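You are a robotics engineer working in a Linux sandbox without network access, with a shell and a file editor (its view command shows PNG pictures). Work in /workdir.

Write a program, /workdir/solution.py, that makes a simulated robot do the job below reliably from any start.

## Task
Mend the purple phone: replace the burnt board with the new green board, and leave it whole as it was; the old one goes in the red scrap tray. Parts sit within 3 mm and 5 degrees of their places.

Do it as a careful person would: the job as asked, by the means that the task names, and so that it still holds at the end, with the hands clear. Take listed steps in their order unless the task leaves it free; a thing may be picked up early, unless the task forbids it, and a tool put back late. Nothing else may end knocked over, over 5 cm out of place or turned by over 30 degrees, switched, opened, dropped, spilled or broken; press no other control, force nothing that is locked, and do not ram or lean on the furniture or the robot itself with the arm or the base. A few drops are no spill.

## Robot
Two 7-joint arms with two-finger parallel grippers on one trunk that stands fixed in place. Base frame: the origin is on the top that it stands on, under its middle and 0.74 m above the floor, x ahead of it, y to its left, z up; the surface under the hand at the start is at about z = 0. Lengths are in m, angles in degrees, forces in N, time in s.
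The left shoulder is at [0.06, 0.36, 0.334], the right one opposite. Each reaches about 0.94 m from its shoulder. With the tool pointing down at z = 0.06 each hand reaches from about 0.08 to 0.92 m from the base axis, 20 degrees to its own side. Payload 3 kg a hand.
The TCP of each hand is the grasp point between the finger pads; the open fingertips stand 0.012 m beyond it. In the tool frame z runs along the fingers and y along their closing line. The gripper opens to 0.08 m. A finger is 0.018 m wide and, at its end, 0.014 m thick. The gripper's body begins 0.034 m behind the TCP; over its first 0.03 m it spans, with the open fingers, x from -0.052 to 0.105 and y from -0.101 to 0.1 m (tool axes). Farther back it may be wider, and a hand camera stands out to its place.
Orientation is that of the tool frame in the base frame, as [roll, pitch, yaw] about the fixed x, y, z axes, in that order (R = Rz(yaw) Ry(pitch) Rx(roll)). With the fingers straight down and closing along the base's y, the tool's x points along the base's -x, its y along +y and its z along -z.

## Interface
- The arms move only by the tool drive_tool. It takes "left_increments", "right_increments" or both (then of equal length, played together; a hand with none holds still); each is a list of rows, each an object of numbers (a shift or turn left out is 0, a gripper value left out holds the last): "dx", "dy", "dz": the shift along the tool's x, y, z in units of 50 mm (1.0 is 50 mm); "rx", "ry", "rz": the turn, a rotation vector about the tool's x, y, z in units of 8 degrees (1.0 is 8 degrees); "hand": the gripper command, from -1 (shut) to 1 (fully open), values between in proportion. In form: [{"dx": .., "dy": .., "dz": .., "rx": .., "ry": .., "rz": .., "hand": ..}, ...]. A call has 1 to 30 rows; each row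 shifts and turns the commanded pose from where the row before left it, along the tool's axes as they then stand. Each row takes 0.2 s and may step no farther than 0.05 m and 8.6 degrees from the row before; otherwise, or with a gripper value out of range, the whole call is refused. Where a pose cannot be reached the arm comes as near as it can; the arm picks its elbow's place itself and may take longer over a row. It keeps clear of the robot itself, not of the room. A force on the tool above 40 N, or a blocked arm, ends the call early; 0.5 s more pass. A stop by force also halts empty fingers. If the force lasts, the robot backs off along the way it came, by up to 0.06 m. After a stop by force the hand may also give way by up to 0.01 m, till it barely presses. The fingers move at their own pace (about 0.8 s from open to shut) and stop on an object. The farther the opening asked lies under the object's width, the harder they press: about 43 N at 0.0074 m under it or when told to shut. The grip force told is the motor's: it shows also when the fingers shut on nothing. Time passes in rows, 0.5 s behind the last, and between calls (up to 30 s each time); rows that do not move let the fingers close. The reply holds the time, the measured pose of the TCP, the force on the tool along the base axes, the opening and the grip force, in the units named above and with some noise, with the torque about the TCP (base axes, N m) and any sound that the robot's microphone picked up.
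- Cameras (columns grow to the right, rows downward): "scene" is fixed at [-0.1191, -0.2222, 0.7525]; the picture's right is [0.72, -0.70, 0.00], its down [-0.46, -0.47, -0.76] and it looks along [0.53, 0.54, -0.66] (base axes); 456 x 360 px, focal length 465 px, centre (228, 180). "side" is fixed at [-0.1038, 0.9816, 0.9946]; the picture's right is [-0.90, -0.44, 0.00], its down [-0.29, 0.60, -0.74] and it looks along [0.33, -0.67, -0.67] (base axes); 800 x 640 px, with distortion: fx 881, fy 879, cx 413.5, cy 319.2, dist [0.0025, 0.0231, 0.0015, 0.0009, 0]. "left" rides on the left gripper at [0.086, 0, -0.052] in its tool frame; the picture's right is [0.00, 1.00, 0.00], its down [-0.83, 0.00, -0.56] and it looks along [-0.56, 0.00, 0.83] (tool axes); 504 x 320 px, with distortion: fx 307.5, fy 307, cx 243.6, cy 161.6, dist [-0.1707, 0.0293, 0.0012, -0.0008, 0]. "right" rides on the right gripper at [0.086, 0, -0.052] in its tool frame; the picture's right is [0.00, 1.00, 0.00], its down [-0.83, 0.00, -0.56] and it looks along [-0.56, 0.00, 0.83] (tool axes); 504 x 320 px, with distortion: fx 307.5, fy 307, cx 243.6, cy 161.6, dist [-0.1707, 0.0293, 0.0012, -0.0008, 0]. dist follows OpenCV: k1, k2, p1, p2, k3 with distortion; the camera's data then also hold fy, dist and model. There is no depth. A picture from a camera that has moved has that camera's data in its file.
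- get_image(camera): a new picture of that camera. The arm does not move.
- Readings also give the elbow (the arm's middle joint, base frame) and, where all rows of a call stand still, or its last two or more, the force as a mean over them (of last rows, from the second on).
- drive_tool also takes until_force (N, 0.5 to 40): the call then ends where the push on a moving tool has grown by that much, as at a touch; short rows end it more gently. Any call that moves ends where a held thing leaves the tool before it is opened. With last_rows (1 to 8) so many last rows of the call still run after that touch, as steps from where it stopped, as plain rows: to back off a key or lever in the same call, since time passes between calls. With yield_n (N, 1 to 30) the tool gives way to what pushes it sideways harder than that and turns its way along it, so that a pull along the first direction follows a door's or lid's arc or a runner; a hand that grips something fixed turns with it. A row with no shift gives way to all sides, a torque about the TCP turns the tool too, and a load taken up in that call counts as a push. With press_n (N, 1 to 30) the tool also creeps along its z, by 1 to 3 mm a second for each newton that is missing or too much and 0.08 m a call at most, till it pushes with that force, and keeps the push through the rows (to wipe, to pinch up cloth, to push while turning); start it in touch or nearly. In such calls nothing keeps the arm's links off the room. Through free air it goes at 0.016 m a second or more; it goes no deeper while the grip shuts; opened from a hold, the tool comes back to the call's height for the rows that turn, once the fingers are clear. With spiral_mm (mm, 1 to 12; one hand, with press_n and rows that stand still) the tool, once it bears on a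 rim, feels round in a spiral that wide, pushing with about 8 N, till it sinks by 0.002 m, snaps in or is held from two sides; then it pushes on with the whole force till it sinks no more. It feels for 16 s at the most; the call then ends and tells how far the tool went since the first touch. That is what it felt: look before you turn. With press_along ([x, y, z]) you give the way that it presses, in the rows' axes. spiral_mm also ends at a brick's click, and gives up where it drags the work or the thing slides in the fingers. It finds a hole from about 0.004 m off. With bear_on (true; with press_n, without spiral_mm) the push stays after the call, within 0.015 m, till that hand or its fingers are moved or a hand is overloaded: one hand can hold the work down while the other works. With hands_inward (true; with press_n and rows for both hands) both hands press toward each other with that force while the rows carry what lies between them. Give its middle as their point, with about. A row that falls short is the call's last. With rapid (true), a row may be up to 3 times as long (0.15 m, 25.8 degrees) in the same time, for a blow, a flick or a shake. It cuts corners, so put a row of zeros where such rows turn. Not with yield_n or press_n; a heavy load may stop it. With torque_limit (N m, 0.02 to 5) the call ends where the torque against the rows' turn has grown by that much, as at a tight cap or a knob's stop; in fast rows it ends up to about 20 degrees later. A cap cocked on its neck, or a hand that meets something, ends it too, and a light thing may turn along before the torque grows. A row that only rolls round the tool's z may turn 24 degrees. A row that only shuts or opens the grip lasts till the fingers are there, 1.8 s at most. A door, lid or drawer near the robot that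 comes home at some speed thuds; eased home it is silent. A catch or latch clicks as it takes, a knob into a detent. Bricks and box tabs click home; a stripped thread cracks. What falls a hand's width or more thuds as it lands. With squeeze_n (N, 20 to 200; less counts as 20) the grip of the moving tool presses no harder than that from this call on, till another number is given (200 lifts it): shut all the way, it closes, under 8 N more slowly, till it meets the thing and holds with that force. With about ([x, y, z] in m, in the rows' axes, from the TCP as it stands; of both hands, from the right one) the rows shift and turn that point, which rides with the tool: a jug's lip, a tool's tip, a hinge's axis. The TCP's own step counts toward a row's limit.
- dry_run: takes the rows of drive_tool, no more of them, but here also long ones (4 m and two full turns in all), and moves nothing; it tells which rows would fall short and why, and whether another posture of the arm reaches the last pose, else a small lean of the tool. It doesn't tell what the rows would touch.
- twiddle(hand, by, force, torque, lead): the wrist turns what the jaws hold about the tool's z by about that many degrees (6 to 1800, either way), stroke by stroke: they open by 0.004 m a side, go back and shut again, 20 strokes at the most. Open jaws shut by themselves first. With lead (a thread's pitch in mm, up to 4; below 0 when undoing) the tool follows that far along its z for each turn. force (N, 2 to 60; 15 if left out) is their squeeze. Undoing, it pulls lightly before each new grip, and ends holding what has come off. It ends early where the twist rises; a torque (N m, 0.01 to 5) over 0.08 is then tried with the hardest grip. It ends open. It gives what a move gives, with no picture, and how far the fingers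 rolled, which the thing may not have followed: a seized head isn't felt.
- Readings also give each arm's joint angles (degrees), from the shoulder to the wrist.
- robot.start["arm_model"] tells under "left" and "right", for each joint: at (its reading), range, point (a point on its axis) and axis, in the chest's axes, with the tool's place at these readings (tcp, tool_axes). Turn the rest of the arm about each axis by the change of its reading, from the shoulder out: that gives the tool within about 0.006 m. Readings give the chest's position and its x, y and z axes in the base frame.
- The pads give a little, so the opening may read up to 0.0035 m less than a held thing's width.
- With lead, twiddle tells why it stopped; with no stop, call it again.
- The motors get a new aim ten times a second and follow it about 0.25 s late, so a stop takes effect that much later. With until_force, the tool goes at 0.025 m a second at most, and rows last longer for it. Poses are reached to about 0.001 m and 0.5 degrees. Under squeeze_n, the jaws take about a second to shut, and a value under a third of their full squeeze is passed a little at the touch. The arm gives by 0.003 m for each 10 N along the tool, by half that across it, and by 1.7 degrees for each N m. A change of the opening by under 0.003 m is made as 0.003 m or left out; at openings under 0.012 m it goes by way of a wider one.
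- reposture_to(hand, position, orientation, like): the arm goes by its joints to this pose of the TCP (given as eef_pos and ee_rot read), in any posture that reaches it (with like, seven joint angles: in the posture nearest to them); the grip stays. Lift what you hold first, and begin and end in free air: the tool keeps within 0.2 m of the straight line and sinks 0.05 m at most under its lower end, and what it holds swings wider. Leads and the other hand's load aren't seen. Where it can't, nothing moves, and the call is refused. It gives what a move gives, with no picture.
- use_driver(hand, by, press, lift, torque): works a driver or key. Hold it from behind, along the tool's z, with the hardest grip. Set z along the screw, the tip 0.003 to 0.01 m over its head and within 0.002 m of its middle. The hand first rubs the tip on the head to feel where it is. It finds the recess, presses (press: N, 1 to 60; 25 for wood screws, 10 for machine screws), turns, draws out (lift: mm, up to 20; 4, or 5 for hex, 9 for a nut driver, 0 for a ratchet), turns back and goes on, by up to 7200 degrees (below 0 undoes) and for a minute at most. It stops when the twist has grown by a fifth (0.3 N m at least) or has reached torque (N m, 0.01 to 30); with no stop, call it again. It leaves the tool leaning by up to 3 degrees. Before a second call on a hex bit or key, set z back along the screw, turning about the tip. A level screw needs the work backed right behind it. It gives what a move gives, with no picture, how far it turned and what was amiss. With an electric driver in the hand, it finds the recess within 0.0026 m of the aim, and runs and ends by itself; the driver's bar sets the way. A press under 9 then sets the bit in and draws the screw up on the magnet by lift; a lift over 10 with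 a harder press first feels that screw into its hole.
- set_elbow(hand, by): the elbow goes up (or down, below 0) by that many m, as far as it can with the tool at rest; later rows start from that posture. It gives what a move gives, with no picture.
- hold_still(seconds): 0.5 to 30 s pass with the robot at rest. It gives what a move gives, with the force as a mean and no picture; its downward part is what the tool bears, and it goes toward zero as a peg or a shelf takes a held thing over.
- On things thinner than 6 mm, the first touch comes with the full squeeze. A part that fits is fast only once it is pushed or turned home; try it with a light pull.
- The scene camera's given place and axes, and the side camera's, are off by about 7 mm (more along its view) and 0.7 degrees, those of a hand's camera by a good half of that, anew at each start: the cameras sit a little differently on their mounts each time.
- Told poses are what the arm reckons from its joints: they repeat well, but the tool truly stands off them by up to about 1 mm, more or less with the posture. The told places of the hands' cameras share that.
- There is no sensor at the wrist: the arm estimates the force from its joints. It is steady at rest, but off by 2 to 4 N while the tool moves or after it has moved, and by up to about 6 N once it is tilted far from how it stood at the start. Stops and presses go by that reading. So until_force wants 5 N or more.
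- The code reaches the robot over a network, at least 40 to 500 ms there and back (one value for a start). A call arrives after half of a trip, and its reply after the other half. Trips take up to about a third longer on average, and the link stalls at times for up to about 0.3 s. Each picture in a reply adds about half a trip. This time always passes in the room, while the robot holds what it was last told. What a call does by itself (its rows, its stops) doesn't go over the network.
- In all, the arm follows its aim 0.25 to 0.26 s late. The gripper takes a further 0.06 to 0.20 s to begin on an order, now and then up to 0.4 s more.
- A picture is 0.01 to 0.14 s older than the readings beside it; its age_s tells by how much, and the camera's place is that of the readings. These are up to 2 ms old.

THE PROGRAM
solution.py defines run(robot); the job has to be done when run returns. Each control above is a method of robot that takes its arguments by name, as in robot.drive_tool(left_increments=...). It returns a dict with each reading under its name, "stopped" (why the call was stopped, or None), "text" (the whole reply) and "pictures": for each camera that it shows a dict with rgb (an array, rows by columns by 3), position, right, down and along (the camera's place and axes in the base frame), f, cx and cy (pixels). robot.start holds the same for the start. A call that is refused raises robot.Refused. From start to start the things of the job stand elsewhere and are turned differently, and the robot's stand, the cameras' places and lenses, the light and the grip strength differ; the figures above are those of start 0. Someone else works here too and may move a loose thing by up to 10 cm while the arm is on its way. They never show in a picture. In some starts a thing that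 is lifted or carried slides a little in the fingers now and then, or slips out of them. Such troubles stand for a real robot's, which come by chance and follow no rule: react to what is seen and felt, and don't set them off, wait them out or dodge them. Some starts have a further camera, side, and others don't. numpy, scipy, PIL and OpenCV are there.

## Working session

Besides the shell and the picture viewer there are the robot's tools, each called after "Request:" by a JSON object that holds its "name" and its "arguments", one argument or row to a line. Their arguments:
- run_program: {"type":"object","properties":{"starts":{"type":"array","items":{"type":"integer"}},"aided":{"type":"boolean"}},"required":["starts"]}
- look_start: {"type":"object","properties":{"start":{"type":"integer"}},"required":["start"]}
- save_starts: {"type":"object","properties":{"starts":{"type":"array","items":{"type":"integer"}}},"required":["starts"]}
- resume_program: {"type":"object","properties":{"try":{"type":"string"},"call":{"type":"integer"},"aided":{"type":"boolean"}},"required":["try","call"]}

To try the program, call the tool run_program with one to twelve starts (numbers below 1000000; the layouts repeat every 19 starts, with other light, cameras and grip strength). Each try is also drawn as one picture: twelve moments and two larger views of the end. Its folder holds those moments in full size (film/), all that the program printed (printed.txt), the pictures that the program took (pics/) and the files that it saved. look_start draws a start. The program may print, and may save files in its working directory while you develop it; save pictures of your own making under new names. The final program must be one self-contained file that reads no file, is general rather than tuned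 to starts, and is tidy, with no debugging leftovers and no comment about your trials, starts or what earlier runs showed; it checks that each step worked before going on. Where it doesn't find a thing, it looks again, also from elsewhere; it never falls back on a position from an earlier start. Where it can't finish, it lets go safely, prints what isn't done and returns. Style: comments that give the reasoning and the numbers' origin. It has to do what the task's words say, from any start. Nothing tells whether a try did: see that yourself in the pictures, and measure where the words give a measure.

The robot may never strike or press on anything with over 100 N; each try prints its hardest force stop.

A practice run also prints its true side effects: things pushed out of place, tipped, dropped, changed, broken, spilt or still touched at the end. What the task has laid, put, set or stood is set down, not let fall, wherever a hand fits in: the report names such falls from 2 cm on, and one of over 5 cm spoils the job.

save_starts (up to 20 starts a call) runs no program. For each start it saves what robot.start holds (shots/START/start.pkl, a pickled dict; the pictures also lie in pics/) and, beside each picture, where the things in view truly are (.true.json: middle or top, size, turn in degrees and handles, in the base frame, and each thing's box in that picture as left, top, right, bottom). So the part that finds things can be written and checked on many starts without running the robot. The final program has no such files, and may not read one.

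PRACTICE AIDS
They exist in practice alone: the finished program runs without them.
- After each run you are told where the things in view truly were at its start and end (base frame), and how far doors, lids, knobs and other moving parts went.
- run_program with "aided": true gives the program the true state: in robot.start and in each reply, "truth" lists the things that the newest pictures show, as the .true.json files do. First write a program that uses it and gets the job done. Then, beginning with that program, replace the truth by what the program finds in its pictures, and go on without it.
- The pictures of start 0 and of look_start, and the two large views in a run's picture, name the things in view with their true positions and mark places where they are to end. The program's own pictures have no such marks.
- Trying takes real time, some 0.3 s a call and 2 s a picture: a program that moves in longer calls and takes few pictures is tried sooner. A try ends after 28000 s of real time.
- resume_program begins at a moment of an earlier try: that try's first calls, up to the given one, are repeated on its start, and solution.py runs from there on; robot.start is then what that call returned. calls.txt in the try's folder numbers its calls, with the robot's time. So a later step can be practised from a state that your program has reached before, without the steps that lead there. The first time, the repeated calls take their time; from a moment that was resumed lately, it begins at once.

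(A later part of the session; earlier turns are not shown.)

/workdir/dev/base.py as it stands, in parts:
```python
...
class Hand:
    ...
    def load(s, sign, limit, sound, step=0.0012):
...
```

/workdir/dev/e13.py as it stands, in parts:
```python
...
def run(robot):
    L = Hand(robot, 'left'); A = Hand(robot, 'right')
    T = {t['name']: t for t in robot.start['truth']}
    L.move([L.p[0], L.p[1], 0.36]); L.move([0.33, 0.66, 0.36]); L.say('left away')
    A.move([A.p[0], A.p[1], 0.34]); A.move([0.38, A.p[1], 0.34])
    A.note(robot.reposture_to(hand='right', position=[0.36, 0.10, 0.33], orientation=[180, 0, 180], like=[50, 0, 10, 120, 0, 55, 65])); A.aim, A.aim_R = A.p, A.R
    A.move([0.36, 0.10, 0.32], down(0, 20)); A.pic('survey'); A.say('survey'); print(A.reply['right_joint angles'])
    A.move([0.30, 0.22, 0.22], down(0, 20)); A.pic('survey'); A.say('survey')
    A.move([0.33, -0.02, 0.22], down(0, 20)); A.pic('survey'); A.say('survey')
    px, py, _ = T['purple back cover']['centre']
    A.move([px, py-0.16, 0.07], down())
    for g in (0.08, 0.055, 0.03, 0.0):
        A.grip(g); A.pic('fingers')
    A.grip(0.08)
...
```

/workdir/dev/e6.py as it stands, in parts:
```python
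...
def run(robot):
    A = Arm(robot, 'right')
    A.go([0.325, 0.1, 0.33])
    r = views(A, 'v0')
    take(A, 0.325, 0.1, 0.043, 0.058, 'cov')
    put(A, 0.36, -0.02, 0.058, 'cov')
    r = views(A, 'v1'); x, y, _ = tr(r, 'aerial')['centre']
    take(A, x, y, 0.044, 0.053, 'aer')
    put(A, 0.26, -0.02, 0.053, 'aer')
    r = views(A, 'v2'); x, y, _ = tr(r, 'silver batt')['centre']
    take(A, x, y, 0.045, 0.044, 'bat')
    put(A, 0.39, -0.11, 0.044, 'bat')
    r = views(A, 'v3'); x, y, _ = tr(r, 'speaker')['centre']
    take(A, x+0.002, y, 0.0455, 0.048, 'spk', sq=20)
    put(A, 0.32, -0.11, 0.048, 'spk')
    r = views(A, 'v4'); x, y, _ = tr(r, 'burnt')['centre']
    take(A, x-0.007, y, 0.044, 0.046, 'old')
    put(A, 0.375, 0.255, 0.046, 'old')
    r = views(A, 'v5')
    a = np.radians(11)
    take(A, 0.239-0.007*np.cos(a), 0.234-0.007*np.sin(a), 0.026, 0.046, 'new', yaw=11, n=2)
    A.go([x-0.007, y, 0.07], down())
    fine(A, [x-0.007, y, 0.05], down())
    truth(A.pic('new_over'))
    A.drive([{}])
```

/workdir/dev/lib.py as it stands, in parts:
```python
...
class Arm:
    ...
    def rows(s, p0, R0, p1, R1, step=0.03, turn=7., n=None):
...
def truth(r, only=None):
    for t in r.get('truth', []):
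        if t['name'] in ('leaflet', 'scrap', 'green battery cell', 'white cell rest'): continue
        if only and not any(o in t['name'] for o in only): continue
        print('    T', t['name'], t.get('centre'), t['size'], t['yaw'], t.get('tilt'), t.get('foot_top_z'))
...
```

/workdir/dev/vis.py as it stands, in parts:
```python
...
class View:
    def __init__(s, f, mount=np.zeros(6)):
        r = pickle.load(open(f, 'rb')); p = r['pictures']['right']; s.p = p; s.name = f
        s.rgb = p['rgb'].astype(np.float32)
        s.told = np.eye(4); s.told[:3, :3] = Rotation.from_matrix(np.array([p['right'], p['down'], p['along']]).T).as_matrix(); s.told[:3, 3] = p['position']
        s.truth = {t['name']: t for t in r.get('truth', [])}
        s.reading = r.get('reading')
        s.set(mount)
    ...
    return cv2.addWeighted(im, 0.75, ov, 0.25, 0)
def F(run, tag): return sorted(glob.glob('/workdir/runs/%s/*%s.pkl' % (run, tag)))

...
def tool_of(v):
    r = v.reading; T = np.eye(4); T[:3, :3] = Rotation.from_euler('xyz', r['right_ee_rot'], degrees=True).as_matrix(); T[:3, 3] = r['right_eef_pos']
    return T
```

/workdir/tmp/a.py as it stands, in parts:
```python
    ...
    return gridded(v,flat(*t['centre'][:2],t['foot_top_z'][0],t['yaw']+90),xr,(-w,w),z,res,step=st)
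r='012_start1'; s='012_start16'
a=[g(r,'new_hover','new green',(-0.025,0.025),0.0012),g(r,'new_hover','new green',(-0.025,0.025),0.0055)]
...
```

View /workdir/tmp/a.png

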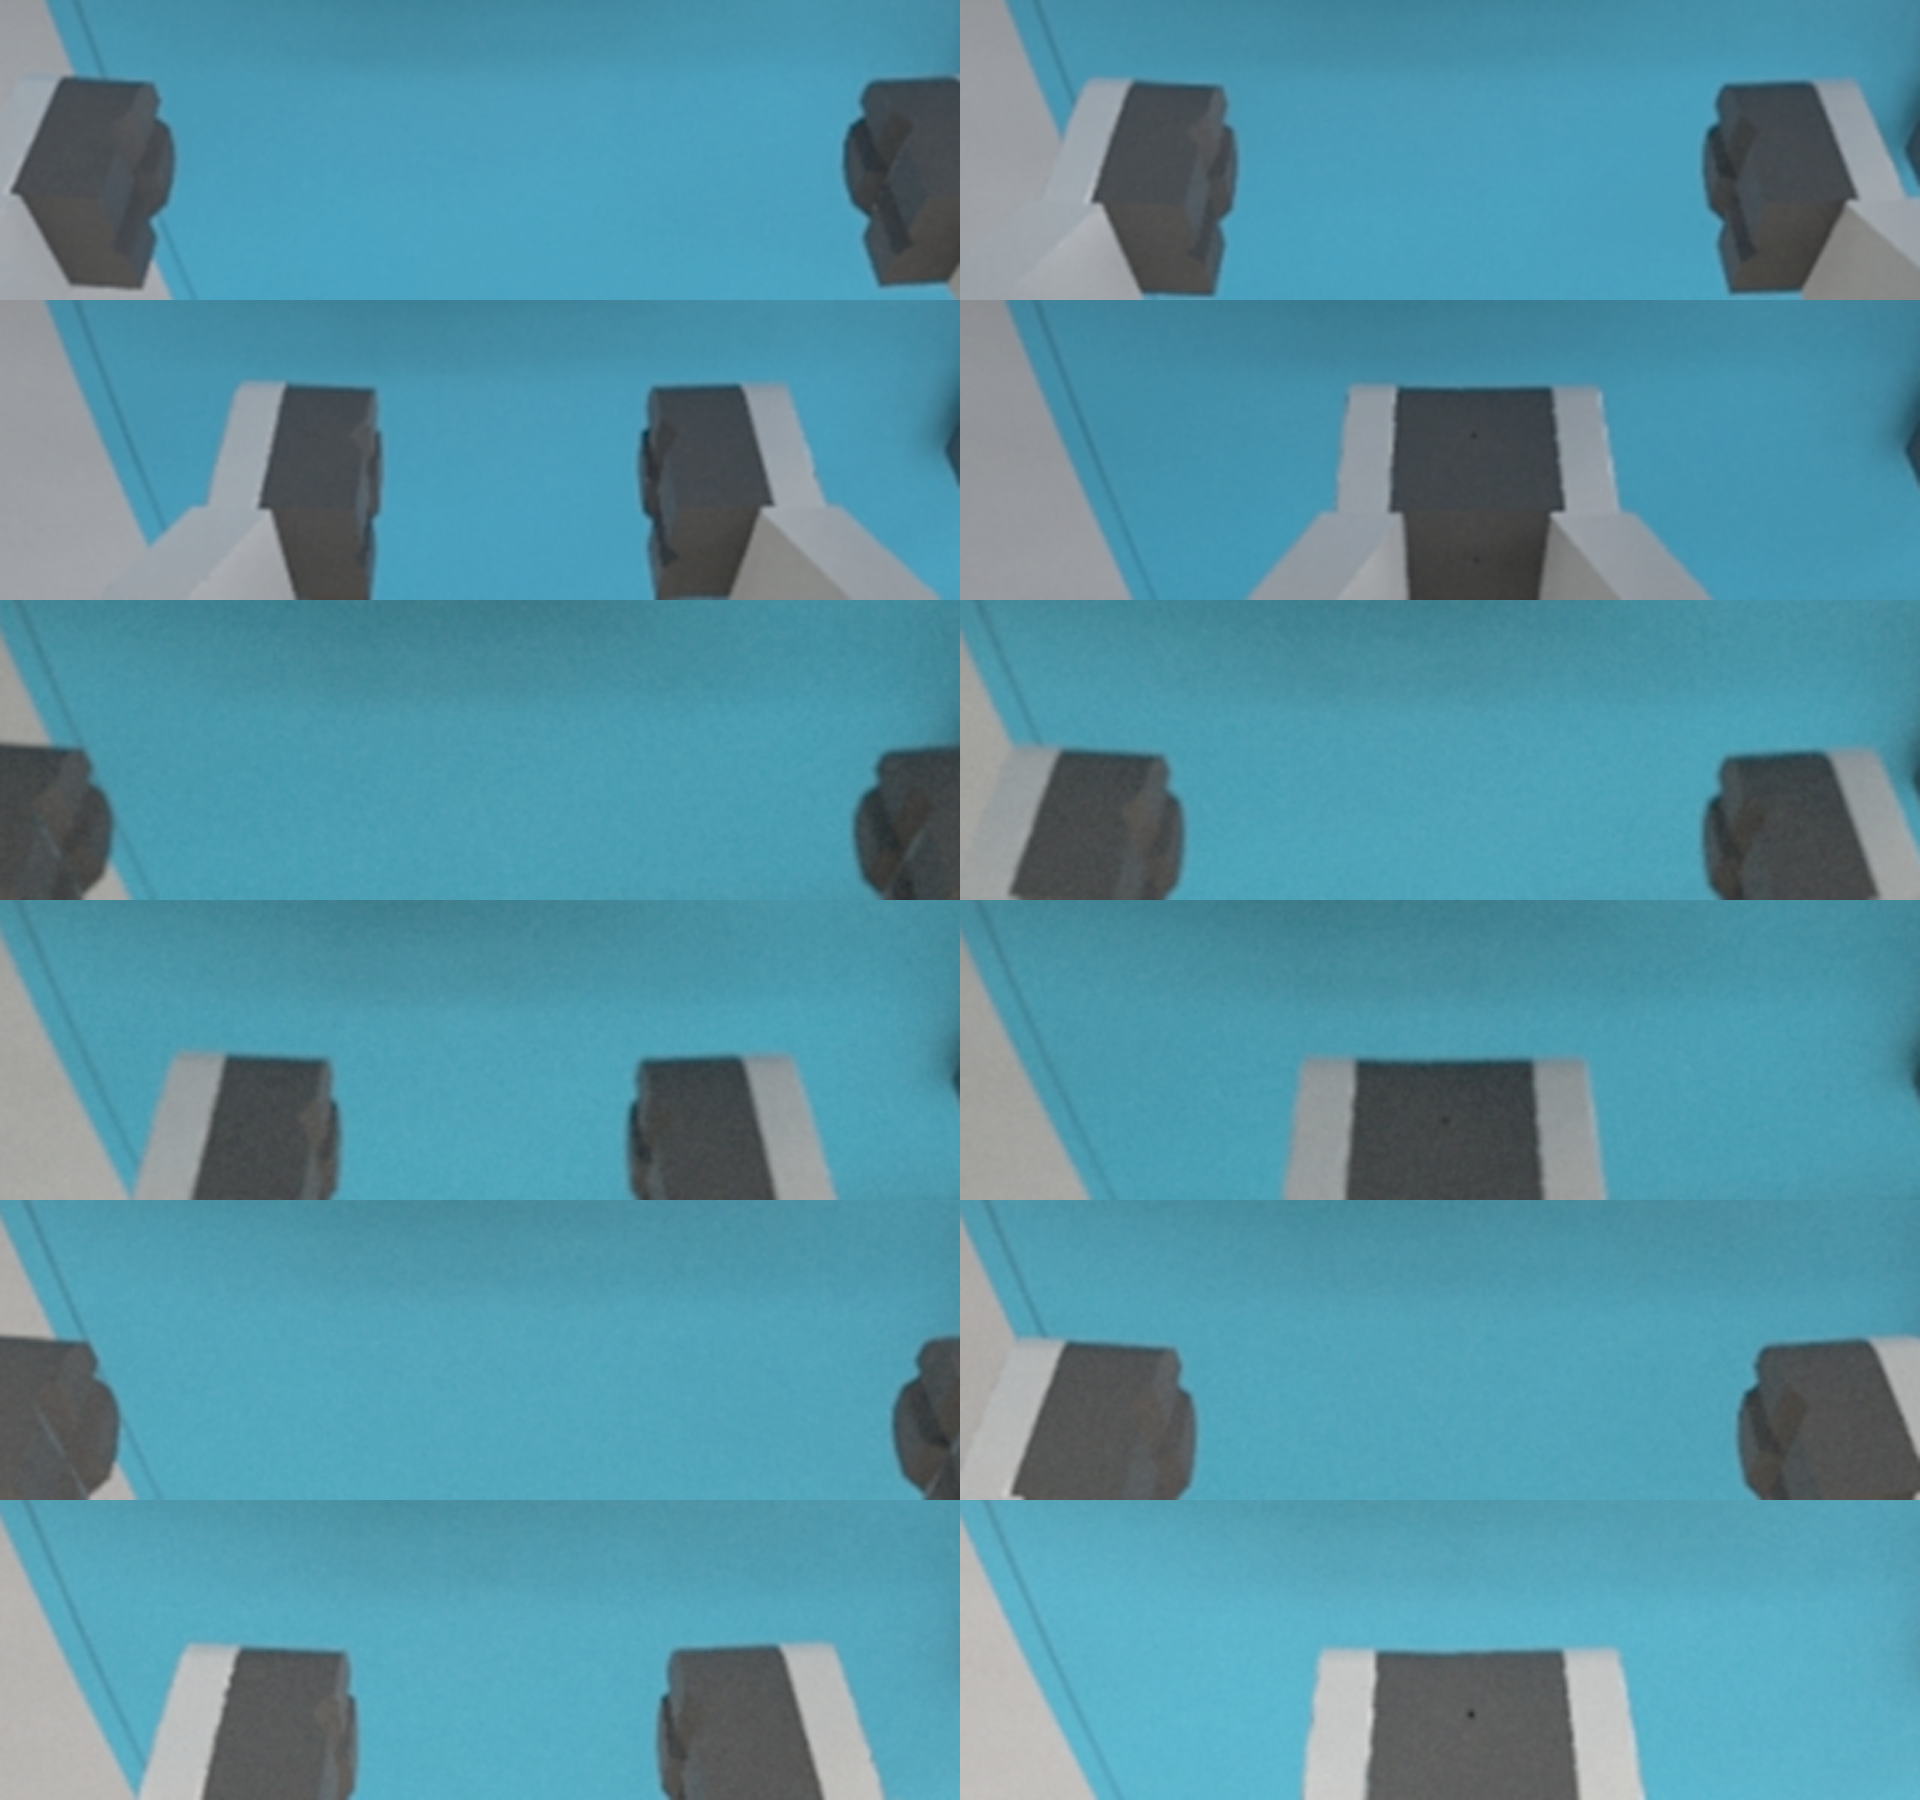

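```bash
cd /workdir; cat > dev/see.py <<'E'
import numpy as np, cv2, pickle, glob
from numpy.linalg import inv, norm
from scipy.spatial.transform import Rotation

MM = 0.001
def pose(shift=(0, 0, 0), spin=(0, 0, 0)):
    frame = np.eye(4)
    frame[:3, :3] = Rotation.from_rotvec(spin, degrees=True).as_matrix()
    frame[:3, 3] = shift
    return frame
def flat(x, y, z=0., yaw=0.): return pose((x, y, z), (0, 0, yaw))
def nudge(v): return pose(np.asarray(v[:3])*MM, v[3:])
def six(frame): return np.r_[frame[:3, 3]/MM, Rotation.from_matrix(frame[:3, :3]).as_rotvec(degrees=True)]
def apply(frame, points): return points @ frame[:3, :3].T + frame[:3, 3]

COLOURS = dict(blue=(25,110,150), dark=(50,50,55), black=(20,20,20), silver=(160,160,160), grey=(100,100,105), white=(190,190,190), purple=(80,40,120),
           gold=(150,110,35), green=(30,105,50), brown=(70,45,25), red=(150,30,25), orange=(175,105,25))
def step_of(inside, outside):
    if inside is None or outside is None: return np.zeros(3)
    d = np.subtract(COLOURS[outside], COLOURS[inside]); return d/norm(d)

class Shape:
    def __init__(s, spacing=2.): s.rows = []; s.spacing = spacing; s.names = []; s.patches = []
    def line(s, a, b, inside=None, outside=None, drop=0., name='', n=None):
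        a, b = np.array(a, float), np.array(b, float); L = norm(b-a)
        n = n or max(1, round(L/s.spacing))
        for t in (np.arange(n)+0.5)/n: s.rows.append(np.r_[(a+t*(b-a))*MM, (b-a)/L, step_of(inside, outside), drop*MM, len(s.names)])
        s.names.append(name)
        return s
    def box(s, x0, x1, y0, y1, z, inside=None, outside=None, drop=0., corner=1., sides='nlfr', name='', n=(None, None)):
        c = corner
        if 'r' in sides: s.line((x0+c, y0, z), (x1-c, y0, z), inside, outside, drop, name+'.r', n[0])
        if 'f' in sides: s.line((x1, y0+c, z), (x1, y1-c, z), inside, outside, drop, name+'.f', n[1])
        if 'l' in sides: s.line((x1-c, y1, z), (x0+c, y1, z), inside, outside, drop, name+'.l', n[0])
        if 'n' in sides: s.line((x0, y1-c, z), (x0, y0+c, z), inside, outside, drop, name+'.n', n[1])
        return s
    def disc(s, x, y, r, z, inside=None, outside=None, n=8, name='', angles=None):
        for a in np.arange(n)*2*np.pi/n if angles is None else np.radians(angles):
            s.rows.append(np.r_[np.array([x+r*np.cos(a), y+r*np.sin(a), z])*MM, -np.sin(a), np.cos(a), 0, step_of(inside, outside), 0, len(s.names)])
            s.names.append(name+'@%d' % np.degrees(a).round())
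        return s
    @property
    def E(s): return np.array(s.rows)

class View:
    def __init__(s, f, mount=np.eye(4)):
        r = pickle.load(open(f, 'rb')); p = r['pictures']['right']; s.lens = p; s.name = f
        s.rgb = p['rgb'].astype(np.float32)
        s.told = np.eye(4); s.told[:3, :3] = Rotation.from_matrix(np.array([p['right'], p['down'], p['along']]).T).as_matrix(); s.told[:3, 3] = p['position']
        s.truth = {t['name']: t for t in r.get('truth', [])}
        s.reading = q = r['reading']
        s.tool = np.eye(4); s.tool[:3, :3] = Rotation.from_euler('xyz', q['right_ee_rot'], degrees=True).as_matrix(); s.tool[:3, 3] = q['right_eef_pos']
        s.gap = q['right_finger_gap']
        s.set(mount)
    def set(s, mount):
        s.cam = s.told @ mount; s.inv = inv(s.cam)
    def tr(s, name):
        for k, t in s.truth.items():
            if name in k: return t
    def project(s, P):
        C = apply(s.inv, P); p = s.lens
        z = np.maximum(C[..., 2], 0.01)
        x, y = C[..., 0]/z, C[..., 1]/z
        k1, k2, p1, p2, k3 = p['dist']; r2 = np.minimum(x*x+y*y, 2.); g = 1+r2*(k1+r2*(k2+r2*k3))
        return np.stack([p['f']*(x*g+2*p1*x*y+p2*(r2+2*x*x))+p['cx'], p['fy']*(y*g+p1*(r2+2*y*y)+2*p2*x*y)+p['cy']], -1)
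    def sees(s, P, fingers=True):
        uv = s.project(P); H, W = s.rgb.shape[:2]
        ok = (uv > 3).all(-1) & (uv < [W-4, H-4]).all(-1)
        if fingers:
            back = inv(s.tool); eye = apply(back, s.cam[:3, 3]); ray = apply(back, P)-eye
            for x in (0.009, 0., -0.009):
                t = (x-eye[0])/np.minimum(ray[..., 0], -1e-6)
                y, z = np.abs(eye[1]+t*ray[..., 1])-s.gap/2, eye[2]+t*ray[..., 2]
                ok &= ~((t < 1.02) & (z < 0.013) & (y > -0.0008) & (y < np.where(z < -0.004, 0.04, 0.015)))
        return ok
    def ortho(s, M, xr, yr, z, res):
        xs = np.arange(xr[1], xr[0], -res); ys = np.arange(yr[1], yr[0], -res)
        P = np.stack(np.broadcast_arrays(xs[:, None], ys[None, :], z), -1)
        uv = s.project(apply(M, P)).astype(np.float32)
        return cv2.remap(s.rgb, uv[..., 0], uv[..., 1], cv2.INTER_CUBIC)

def points(E, M, v):
    P = E[:, :3].copy(); eye = apply(inv(M), v.cam[:3, 3])
    facing = ((eye-P)*np.cross(E[:, 3:6], [0, 0, 1.])).sum(1) > 0
    P[:, 2] -= E[:, 9]*facing
    return P
class Meas: pass
def measure(v, E, M, reach, fingers=True):
    m = Meas(); m.local = points(E, M, v)
    P = apply(M, m.local); uv = v.project(P)
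    t = v.project(P + E[:, 3:6] @ M[:3, :3].T*1e-4) - uv; t /= norm(t, axis=1, keepdims=True)+1e-12
    n = np.c_[-t[:, 1], t[:, 0]]
    k = np.arange(-reach-1.5, reach+1.6, 0.5)
    g = uv[:, None, None]+k[None, :, None, None]*n[:, None, None]+np.array([-1.5, -0.5, 0.5, 1.5])[None, None, :, None]*t[:, None, None]
    g = g.reshape(len(E), -1, 2).astype(np.float32)
    prof = cv2.remap(v.rgb, g[..., 0], g[..., 1], cv2.INTER_CUBIC, borderMode=cv2.BORDER_REPLICATE).reshape(len(E), len(k), 4, 3).mean(2)
    d = (prof[:, 4:]+prof[:, 3:-1]-prof[:, 1:-3]-prof[:, :-4])/2; k = k[2:-2]
    r = np.where(E[:, 6:9].any(1)[:, None], (d*E[:, None, 6:9]).sum(2), norm(d, axis=2))
    peak = (r[:, 1:-1] >= r[:, :-2]) & (r[:, 1:-1] > r[:, 2:])
    sc = r[:, 1:-1]*peak*np.exp(-0.5*(k[1:-1]/(0.8*reach))**2)
    j = sc.argmax(1)+1; i = np.arange(len(E))
    a, b, c = r[i, j-1], r[i, j], r[i, j+1]
    m.strength = np.where(sc.max(1) > 0, b, 0)
    m.off = np.where(m.strength > 0, k[j]+0.25*(a-c)/np.minimum(a-2*b+c, -1e-6), 0)
    m.uv, m.n, m.q, m.seen, m.d = uv, n, uv+m.off[:, None]*n, v.sees(P, fingers), d[i, j]
    m.w = m.seen*np.clip((m.strength-4)/15, 0, 1)
    m.good = m.seen & (m.strength > 7) & (np.abs(m.off) < 1)
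    return m
def bundle(items, prior, reaches=(8, 5, 3, 2, 2), x0=None, verbose=False):
    """items(x) -> list of (view, E, M, fingers)"""
    prior = np.array(prior, float); x = np.zeros(len(prior)) if x0 is None else np.array(x0, float)
    for reach in reaches:
        ms = [measure(v, E, M, reach, f) for v, E, M, f in items(x)]
        def res(z):
            return np.concatenate([((v.project(apply(M, m.local))-m.q)*m.n).sum(1)*m.w for (v, E, M, f), m in zip(items(z*prior), ms)])
        z = x/prior
        r = res(z); J = np.array([(res(z+1e-3*e)-r)/1e-3 for e in np.eye(len(z))]).T
        for it in range(5):
            r = res(z)
            w = 1/(1+(r/(0.2*reach))**2)
            z = z-np.linalg.solve(J.T@(J*w[:, None])+np.eye(len(z)), J.T@(w*r)+z)
        x = z*prior
        if verbose: print(reach, 'med', np.median(np.abs(r[r != 0])).round(3))
    return x
def canvas(v, scale=3, gamma=0.7):
    return cv2.resize((255*(v.rgb/np.percentile(v.rgb, 99.7)).clip(0, 1)**gamma).astype(np.uint8)[:, :, ::-1].copy(), None, fx=scale, fy=scale, interpolation=cv2.INTER_CUBIC)
def overlay(v, E, M, scale=3, im=None, reach=2, fingers=True):
    if im is None: im = canvas(v, scale)
    m = measure(v, E, M, reach, fingers)
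    for p, g, i in zip(m.uv, m.good, m.seen):
        if i: cv2.circle(im, tuple(np.round((p+0.5)*scale*4-2).astype(int)), 6, (0, 255, 0) if g else (0, 0, 255), -1, cv2.LINE_AA, 2)
    return im
def F(run, tag): return sorted(glob.glob('/workdir/runs/%s/*%s.pkl' % (run, tag)))
def gridded(v, M, xr, yr, z, res=0.0002, gamma=0.7, step=0.01):
    im = np.clip(v.ortho(M, xr, yr, z, res), 0, 255)
    im = (255*(im/max(np.percentile(im, 99.5), 1)).clip(0, 1)**gamma).astype(np.uint8)[:, :, ::-1].copy()
    ov = im.copy()
    for x in np.arange(np.ceil(xr[0]/step)*step, xr[1], step):
        r = int(round((xr[1]-x)/res)); cv2.line(ov, (0, r), (im.shape[1], r), (0, 255, 255), 1); cv2.putText(im, '%d' % round(x*1000), (2, r-2), 0, 0.4, (0, 255, 255), 1)
    for y in np.arange(np.ceil(yr[0]/step)*step, yr[1], step):
        c = int(round((yr[1]-y)/res)); cv2.line(ov, (c, 0), (c, im.shape[0]), (0, 255, 255), 1); cv2.putText(im, '%d' % round(y*1000), (c+2, 12), 0, 0.4, (0, 255, 255), 1)
    return cv2.addWeighted(im, 0.8, ov, 0.2, 0)
def tile(ims, cols):
    H = max(i.shape[0] for i in ims); W = max(i.shape[1] for i in ims)
    ims = [cv2.copyMakeBorder(i, 0, H-i.shape[0], 0, W-i.shape[1], 0) for i in ims]
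    while len(ims) % cols: ims.append(np.zeros_like(ims[0]))
    return np.vstack([np.hstack(ims[i:i+cols]) for i in range(0, len(ims), cols)])
RUNS = ['012_start1', '012_start16'] + ['015_start%d' % i for i in (3, 5, 7, 10, 11, 18, 19, 23)]
E
cat > tmp/c1.py <<'E'
import sys; sys.path.insert(0,'/workdir/dev')
from see import *
np.set_printoptions(precision=2, suppress=True, linewidth=200)
def holder(top=14., L=85., W=60., bt=29.3, bw=23.8, bn=-75.):
    s = Shape(5.).box(-L, L, -W, W, top, 'dark', 'blue', drop=top, corner=6, name='base')
    s.spacing = 2.
    s.box(bn, -63, -bw, bw, bt, 'silver', 'dark', drop=bt-top, sides='lr', name='block')
    return s
out = {}
for run in RUNS:
    vs = [View(f) for f in F(run, 'calib')+F(run, 'cover_pre')+F(run,'survey')[:1]]
    t = vs[0].tr('purple'); H0 = flat(*t['centre'][:2])
    E = holder().E
    def items(x):
        for v in vs: v.set(nudge(x[:6]))
        H = H0 @ flat(x[6]*MM, x[7]*MM, 0, x[8])
        return [(v, E, H, True) for v in vs]
    x = bundle(items, [5,5,15,.5,.5,.5,10,10,3], (24,16,10,6,4,3,2,2))
    ms = [measure(v, E, H, 2) for v, E, H, _ in items(x)]
    print(run, t['centre'], x, [round(m.good.sum()/m.seen.sum(), 2) for m in ms], np.median(np.abs(np.concatenate([m.off[m.good] for m in ms]))).round(2), six(inv(vs[0].tool)@vs[0].told))
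    out[run] = x
pickle.dump(out, open('/workdir/tmp/mount0.pkl', 'wb'))
E
python tmp/c1.py
```

```text
012_start1 [0.325, 0.05, 0.035] [-3.27 -0.09  3.66 -0.28  0.18 -0.65  1.72  0.21  0.67] [np.float64(0.83), np.float64(0.85), np.float64(0.71), np.float64(0.71), np.float64(0.75), np.float64(0.88)] 0.19 [ 85.49   0.33 -53.6  -26.8  -26.57  87.01]
012_start16 [0.275, 0.1, 0.035] [-1.92 -0.16 15.22 -0.01 -0.    0.17  1.43 -0.91 -0.25] [np.float64(0.84), np.float64(0.88), np.float64(0.78), np.float64(0.85), np.float64(0.79), np.float64(1.0)] 0.15 [ 86.03  -0.09 -53.3  -26.8  -26.75  86.71]
015_start3 [0.325, 0.05, 0.035] [ 0.65 -3.04 -3.6  -0.68  0.32  0.1   3.15  0.79  0.49] [np.float64(0.81), np.float64(0.85), np.float64(0.53), np.float64(0.81), np.float64(0.57), np.float64(0.91)] 0.24 [ 85.18   0.09 -53.45 -26.71 -26.64  87.03]
015_start5 [0.325, 0.05, 0.035] [-3.32  0.54 -0.35 -0.1   0.34 -0.27  1.04 -0.51  0.07] [np.float64(0.83), np.float64(0.9), np.float64(0.56), np.float64(0.89), np.float64(0.77), np.float64(0.92)] 0.21 [ 86.88  -0.87 -53.75 -26.79 -26.71  87.06]
015_start7 [0.325, 0.05, 0.035] [-0.27 -1.72  5.47 -0.99 -0.02 -0.17  1.2  -0.53  0.32] [np.float64(0.77), np.float64(0.88), np.float64(0.6), np.float64(0.72), np.float64(0.73), np.float64(0.86)] 0.28 [ 86.27  -0.73 -53.6  -26.91 -26.68  87.08]
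015_start10 [0.325, 0.05, 0.035] [-1.26 -3.75 10.96 -0.64  0.78 -0.58  1.13  0.19  0.45] [np.float64(0.81), np.float64(0.83), np.float64(0.55), np.float64(0.76), np.float64(0.75), np.float64(0.94)] 0.3 [ 86.85   0.85 -53.55 -26.82 -26.85  86.97]
015_start11 [0.325, 0.05, 0.035] [ 2.51 -3.38 -0.68 -0.37 -0.06 -0.46  1.04  0.23  0.05] [np.float64(0.73), np.float64(0.88), np.float64(0.49), np.float64(0.74), np.float64(0.67), np.float64(0.81)] 0.23 [ 86.87  -0.91 -53.05 -26.74 -26.65  87.04]
015_start18 [0.325, 0.05, 0.035] [-0.23 -0.81  0.43 -0.67  0.3  -0.41  2.33 -0.7   0.12] [np.float64(0.82), np.float64(0.88), np.float64(0.62), np.float64(0.81), np.float64(0.67), np.float64(0.95)] 0.25 [ 85.36  -0.42 -53.4  -26.79 -26.72  87.05]
015_start19 [0.325, 0.1, 0.035] [-2.47 -2.91  1.65 -0.15  0.14 -0.02  1.71 -0.31  0.43] [np.float64(0.85), np.float64(0.86), np.float64(0.58), np.float64(0.69), np.float64(0.78), np.float64(0.98)] 0.25 [ 85.3   -0.48 -53.8  -26.85 -26.67  86.86]
015_start23 [0.325, 0.05, 0.035] [ 0.45 -1.8   0.85 -0.08  0.56 -0.64  0.97  1.25  0.48] [np.float64(0.86), np.float64(0.87), np.float64(0.62), np.float64(0.76), np.float64(0.76), np.float64(0.98)] 0.24 [ 86.93   0.2  -53.4  -26.85 -26.68  86.96]
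```

```bash
cd /workdir; cat > tmp/c2.py <<'E'
import sys; sys.path.insert(0,'/workdir/dev')
from see import *
np.set_printoptions(precision=2, suppress=True, linewidth=200)
X = pickle.load(open('tmp/mount0.pkl','rb'))
s = Shape(5.).box(-85, 85, -60, 60, 14, 'dark', 'blue', drop=14, corner=6, name='base'); s.spacing = 2.
s.box(-75, -63, -23.8, 23.8, 29.3, 'silver', 'dark', drop=15.3, sides='lr', name='block')
run='015_start3'; x=X[run]; ims=[]
for f in F(run,'calib'):
    v=View(f, nudge(x[:6])); H=flat(*v.tr('purple')['centre'][:2])@flat(x[6]*MM,x[7]*MM,0,x[8])
    ims.append(overlay(v,s.E,H,2)[::-1,::-1])
cv2.imwrite('tmp/a.png',tile(ims,2))
E
python tmp/c2.py
```

```text
(no output)
```

View /workdir/tmp/a.png

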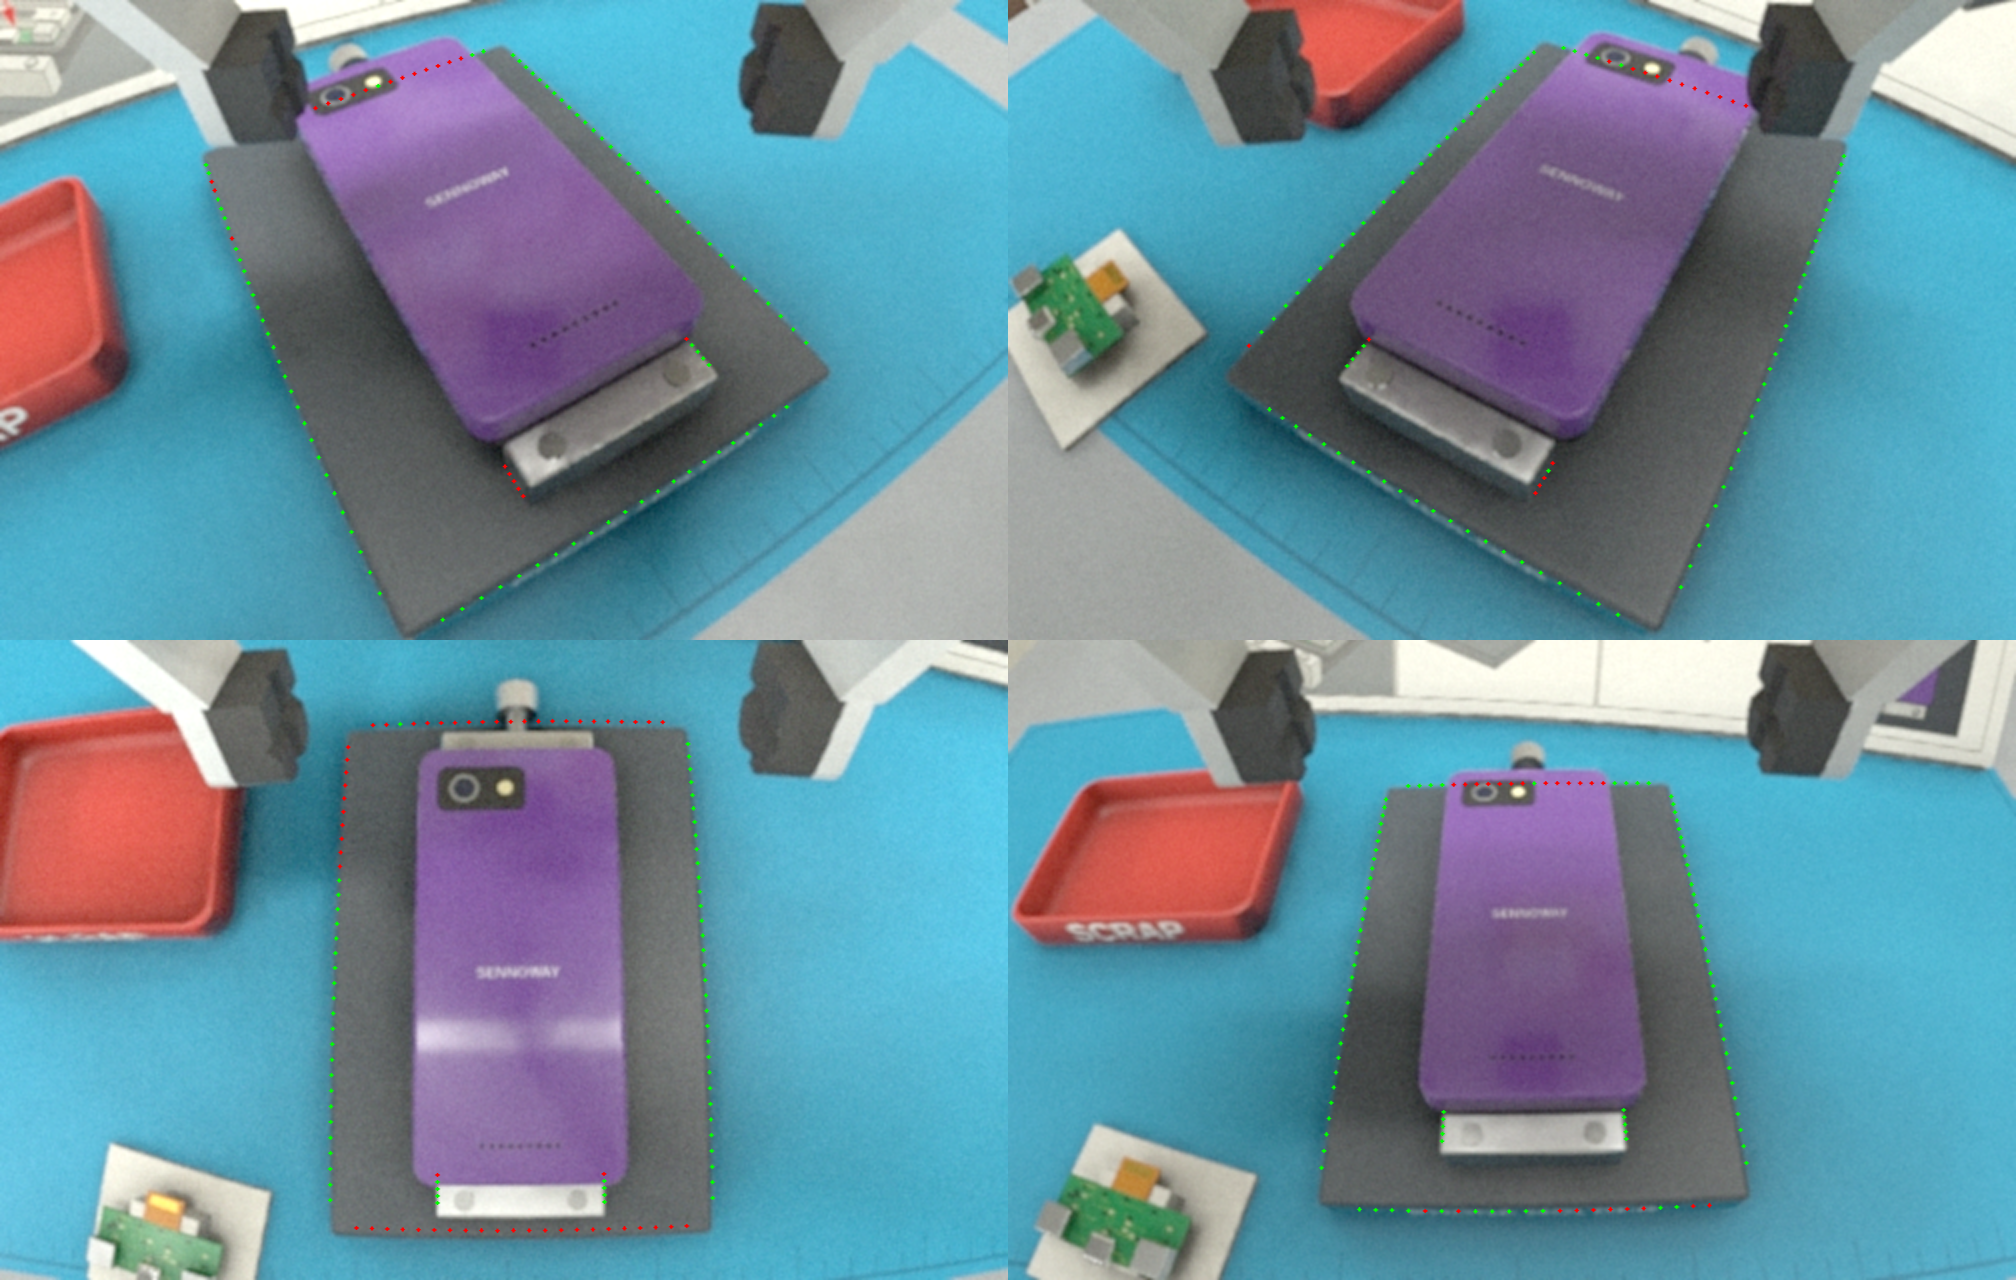

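```bash
cd /workdir; cat > tmp/c3.py <<'E'
import sys; sys.path.insert(0,'/workdir/dev')
from see import *
X = pickle.load(open('tmp/mount0.pkl','rb'))
ims=[]
for run in ('015_start5','015_start10','015_start18','012_start16'):
  x=X[run]
  for tag in ('cover_over','aerial_over','new_over'):
    fs=F(run,tag) or F(run,tag.replace('over','up').replace('cup','cover').replace('new','old'))
    v=View(fs[0], nudge(x[:6])); H=flat(*v.tr('clamped')['centre'][:2])@flat(-0.004,0)
    c=v.project(apply(H,np.array([-0.063,0,0.029]))).round().astype(int)
    im=canvas(v,1)[max(c[1]-45,0):c[1]+45, c[0]-110:c[0]+110]
    ims.append(cv2.resize(im,None,fx=3,fy=3,interpolation=cv2.INTER_CUBIC)[::-1,::-1].copy())
cv2.imwrite('tmp/a.png',tile(ims,3))
E
python tmp/c3.py; ls runs/012_start16 | grep pkl | tr '\n' ' '
```

```text
001_survey.pkl 002_survey.pkl 003_survey.pkl 004_fingers.pkl 005_fingers.pkl 006_fingers.pkl 007_fingers.pkl 008_calib.pkl 009_calib.pkl 010_calib.pkl 011_calib.pkl 012_cover_pre.pkl 013_cover_open.pkl 014_cover_up.pkl 015_cover_carry.pkl 016_cover_put.pkl 017_aerial_pre.pkl 018_aerial_open.pkl 019_aerial_up.pkl 020_aerial_carry.pkl 021_aerial_put.pkl 022_battery_pre.pkl 023_battery_open.pkl 024_battery_up.pkl 025_battery_carry.pkl 026_battery_put.pkl 027_speaker_pre.pkl 028_speaker_open.pkl 029_speaker_up.pkl 030_speaker_carry.pkl 031_speaker_put.pkl 032_old_pre.pkl 033_old_open.pkl 034_old_up.pkl 035_old_carry.pkl 036_old_put.pkl 037_new_find.pkl 038_new_hover.pkl 039_new_at.pkl 040_new_lifted.pkl 041_new_over.pkl 042_new_in.pkl 043_new_loose.pkl 044_new_done.pkl 045_speaker_find.pkl 046_speaker_hover.pkl 047_speaker_at.pkl 048_speaker_lifted.pkl 049_speaker_over.pkl 050_speaker_in.pkl 051_speaker_loose.pkl 052_speaker_done.pkl 053_battery_find.pkl 054_battery_hover.pkl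 055_battery_at.pkl 056_battery_lifted.pkl 057_battery_over.pkl 058_battery_in.pkl 059_battery_loose.pkl 060_battery_done.pkl 061_aerial_find.pkl 062_aerial_hover.pkl 063_aerial_at.pkl 064_aerial_lifted.pkl 065_aerial_over.pkl 066_aerial_in.pkl 067_aerial_loose.pkl 068_aerial_done.pkl 069_cover_find.pkl 070_cover_hover.pkl 071_cover_at.pkl 072_cover_lifted.pkl 073_cover_over.pkl 074_cover_in.pkl 075_cover_loose.pkl 076_cover_done.pkl 
```

View /workdir/tmp/a.png

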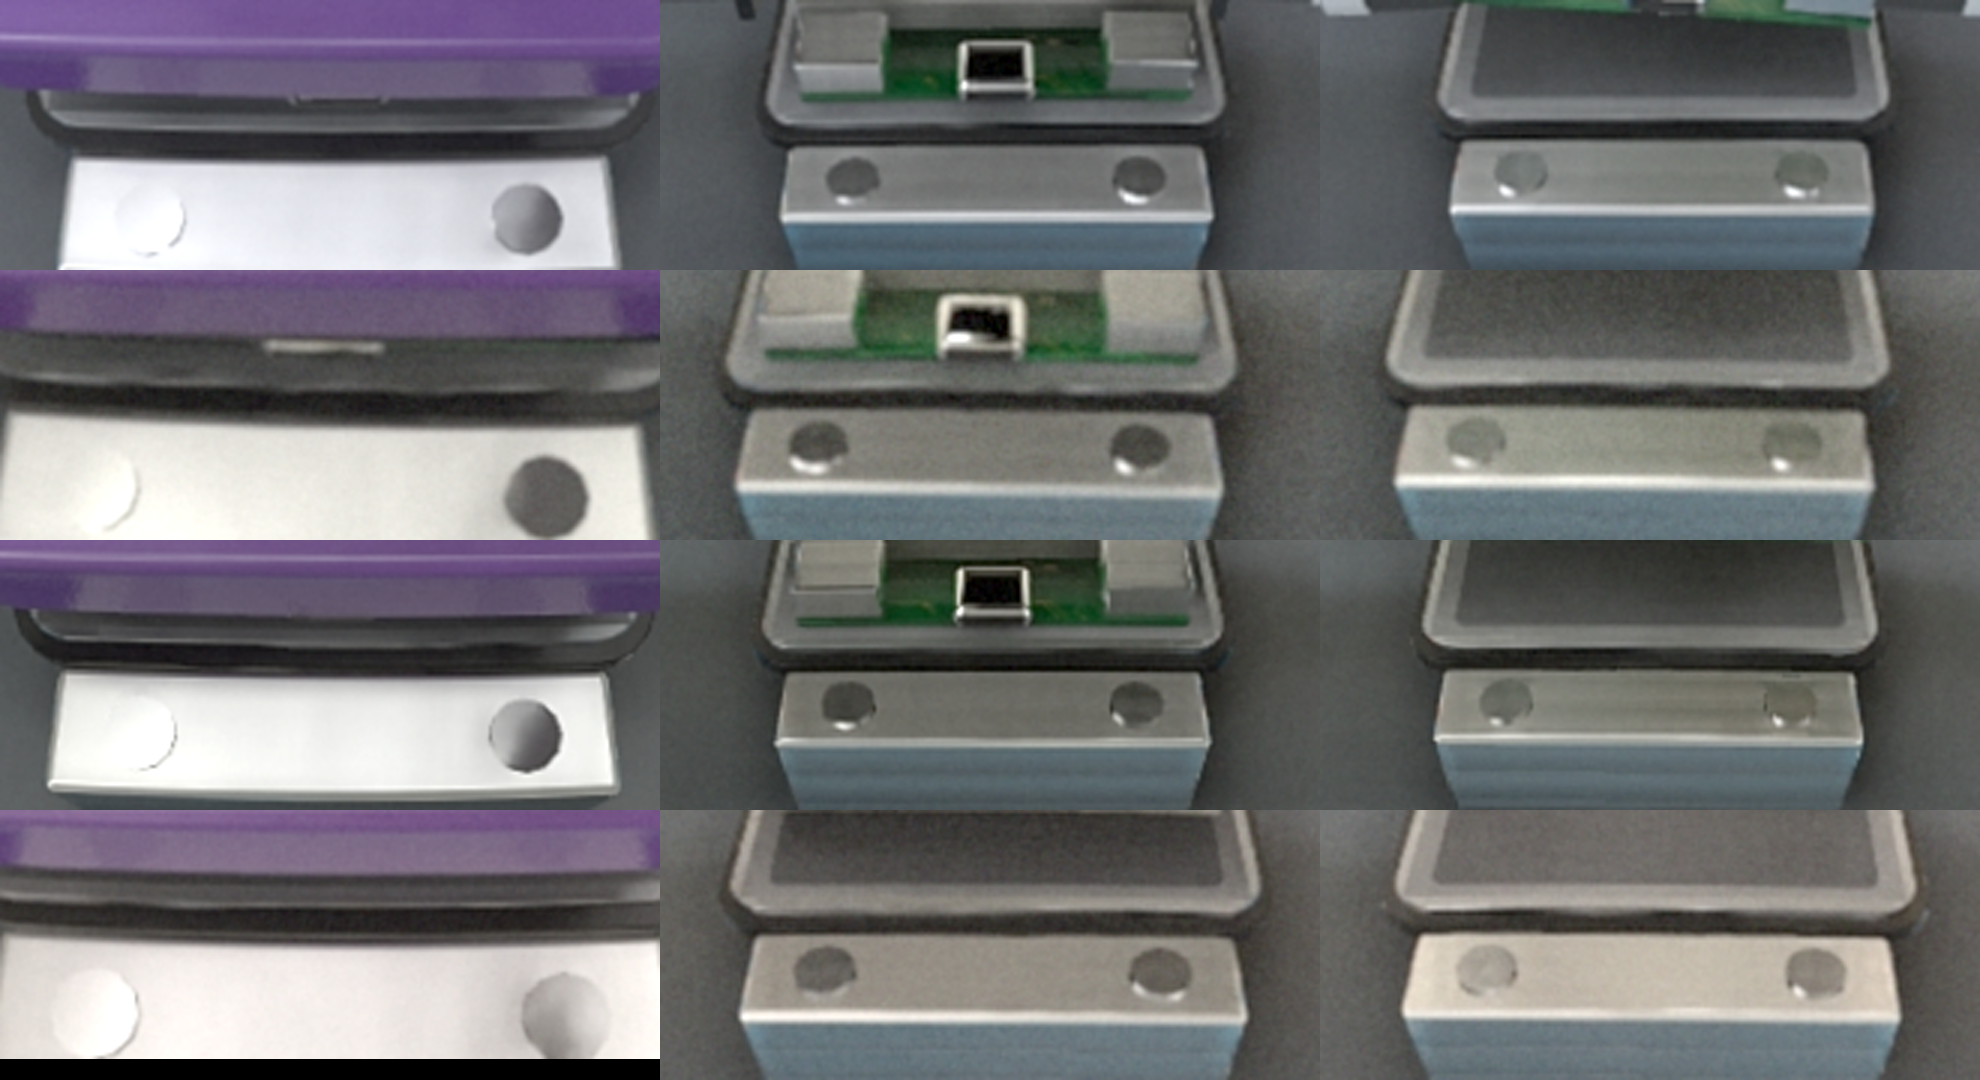

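```bash
cd /workdir; cat > tmp/c4.py <<'E'
import sys; sys.path.insert(0,'/workdir/dev')
from see import *
np.set_printoptions(precision=2, suppress=True, linewidth=200)
X = pickle.load(open('tmp/mount0.pkl','rb'))
G = dict(W=60., L=85., top=14., b0=-75., b1=-63.5, bw=23.8, bz=29.3, cw=29., cl=63., cz=39.3, w0=43.3, w1=57.5, wy0=-2.5, wy1=23.5, wz=40., tipz=12., padx=9., pady=8.7)
sig = dict(W=1,L=1,top=1,b0=1,b1=1,bw=1,bz=1,cw=.02,cl=.02,cz=1,w0=1,w1=1,wy0=1,wy1=1,wz=.02,tipz=1,padx=.02,pady=1)
def holder(g):
    s = Shape(5.).box(-g['L'], g['L'], -g['W'], g['W'], g['top'], 'dark', 'blue', corner=6, sides='lr', name='base', n=(30,1))
    s.line((g['L'],-56,g['top']),(g['L'],-40,g['top']),'dark','blue',n=5).line((g['L'],40,g['top']),(g['L'],56,g['top']),'dark','blue',n=5)
    return s.box(g['b0'], g['b1'], -g['bw'], g['bw'], g['bz'], 'silver', 'dark', name='block', n=(6,20)).E
def cover(g):
    s = Shape().box(-g['cl'], g['cl'], -g['cw'], g['cw'], g['cz'], 'purple', 'dark', corner=9, sides='lrf', n=(25,10))
    return s.box(g['w0'], g['w1'], g['wy0'], g['wy1'], g['wz'], 'black', 'purple', corner=2.5, n=(5,10)).E
def fingers(g, gap):
    h = gap*500; s = Shape(); x, z = g['padx'], g['tipz']
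    s.line((x, h+7.5, z), (x, h+2, z), 'black', 'blue', n=5); s.line((x, -h-2, z), (x, -h-7.5, z), 'black', 'blue', n=5)
    s.line((x, h+g['pady'], -2), (x, h+g['pady'], 10), 'black', 'white', n=10); s.line((x, -h-g['pady'], 10), (x, -h-g['pady'], -2), 'black', 'white', n=10)
    E = s.E; E[:, 3:6] *= SGN
    return E
SGN = 1
data = {}
for run in RUNS:
    wc = [View(f) for f in F(run, 'calib')+F(run, 'cover_pre')+F(run,'cover_open')]
    nc = [View(f) for t in ('cover_up','aerial_pre','aerial_open','battery_pre','battery_open','speaker_pre','speaker_open') for f in F(run, t)]
    data[run] = wc, nc, [View(f) for f in F(run, 'fingers')], flat(*wc[0].tr('purple')['centre'][:2])
def items(run, x, g):
    wc, nc, fv, H0 = data[run]
    for v in wc+nc+fv: v.set(nudge(x[:6]))
    H = H0 @ flat(x[6]*MM, x[7]*MM, 0, x[8]); Eh, Ec = holder(g), cover(g)
    return [(v, Eh, H, True) for v in wc+nc] + [(v, Ec, H, True) for v in wc] + [(v, fingers(g, v.gap), v.tool, False) for v in fv]
v = data[RUNS[0]][2][1]; v.set(nudge(X[RUNS[0]][:6]))
for SGN in (1, -1):
    m = measure(v, fingers(G, v.gap), v.tool, 8, False); print(SGN, m.strength.round(), m.off.round(1))
E
python tmp/c4.py
```

```text
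1 [60. 65. 65. 66. 65.  1.  0.  2.  2.  2. 67. 68. 66. 66. 66. 61. 62. 60. 53. 30. 14. 61. 70. 68. 70. 68. 72. 72. 68. 67.] [-6.8 -6.8 -6.9 -7.  -7.  -4.  -1.  -0.8 -0.5  0.1  3.2  3.2  3.   3.1  2.9  2.9  2.9  2.8  2.3  1.4 -0.7 -0.1  0.2  0.1  0.2  0.3  0.1  0.2  0.2  0.3]
-1 [3. 4. 6. 3. 3. 4. 4. 4. 5. 4. 2. 3. 3. 5. 5. 4. 3. 4. 5. 0. 1. 3. 5. 3. 3. 5. 2. 4. 4. 4.] [ 1.1 -1.2 -3.5 -1.4 -0.7 -3.4 -4.7  2.5 -1.9 -2.8 -0.3  4.3 -0.1 -6.5  6.4  0.5  0.8  1.2  1.1  0.  -3.8 -3.3 -3.8  3.   3.1 -5.4  2.6  2.6  2.8  2.7]
```

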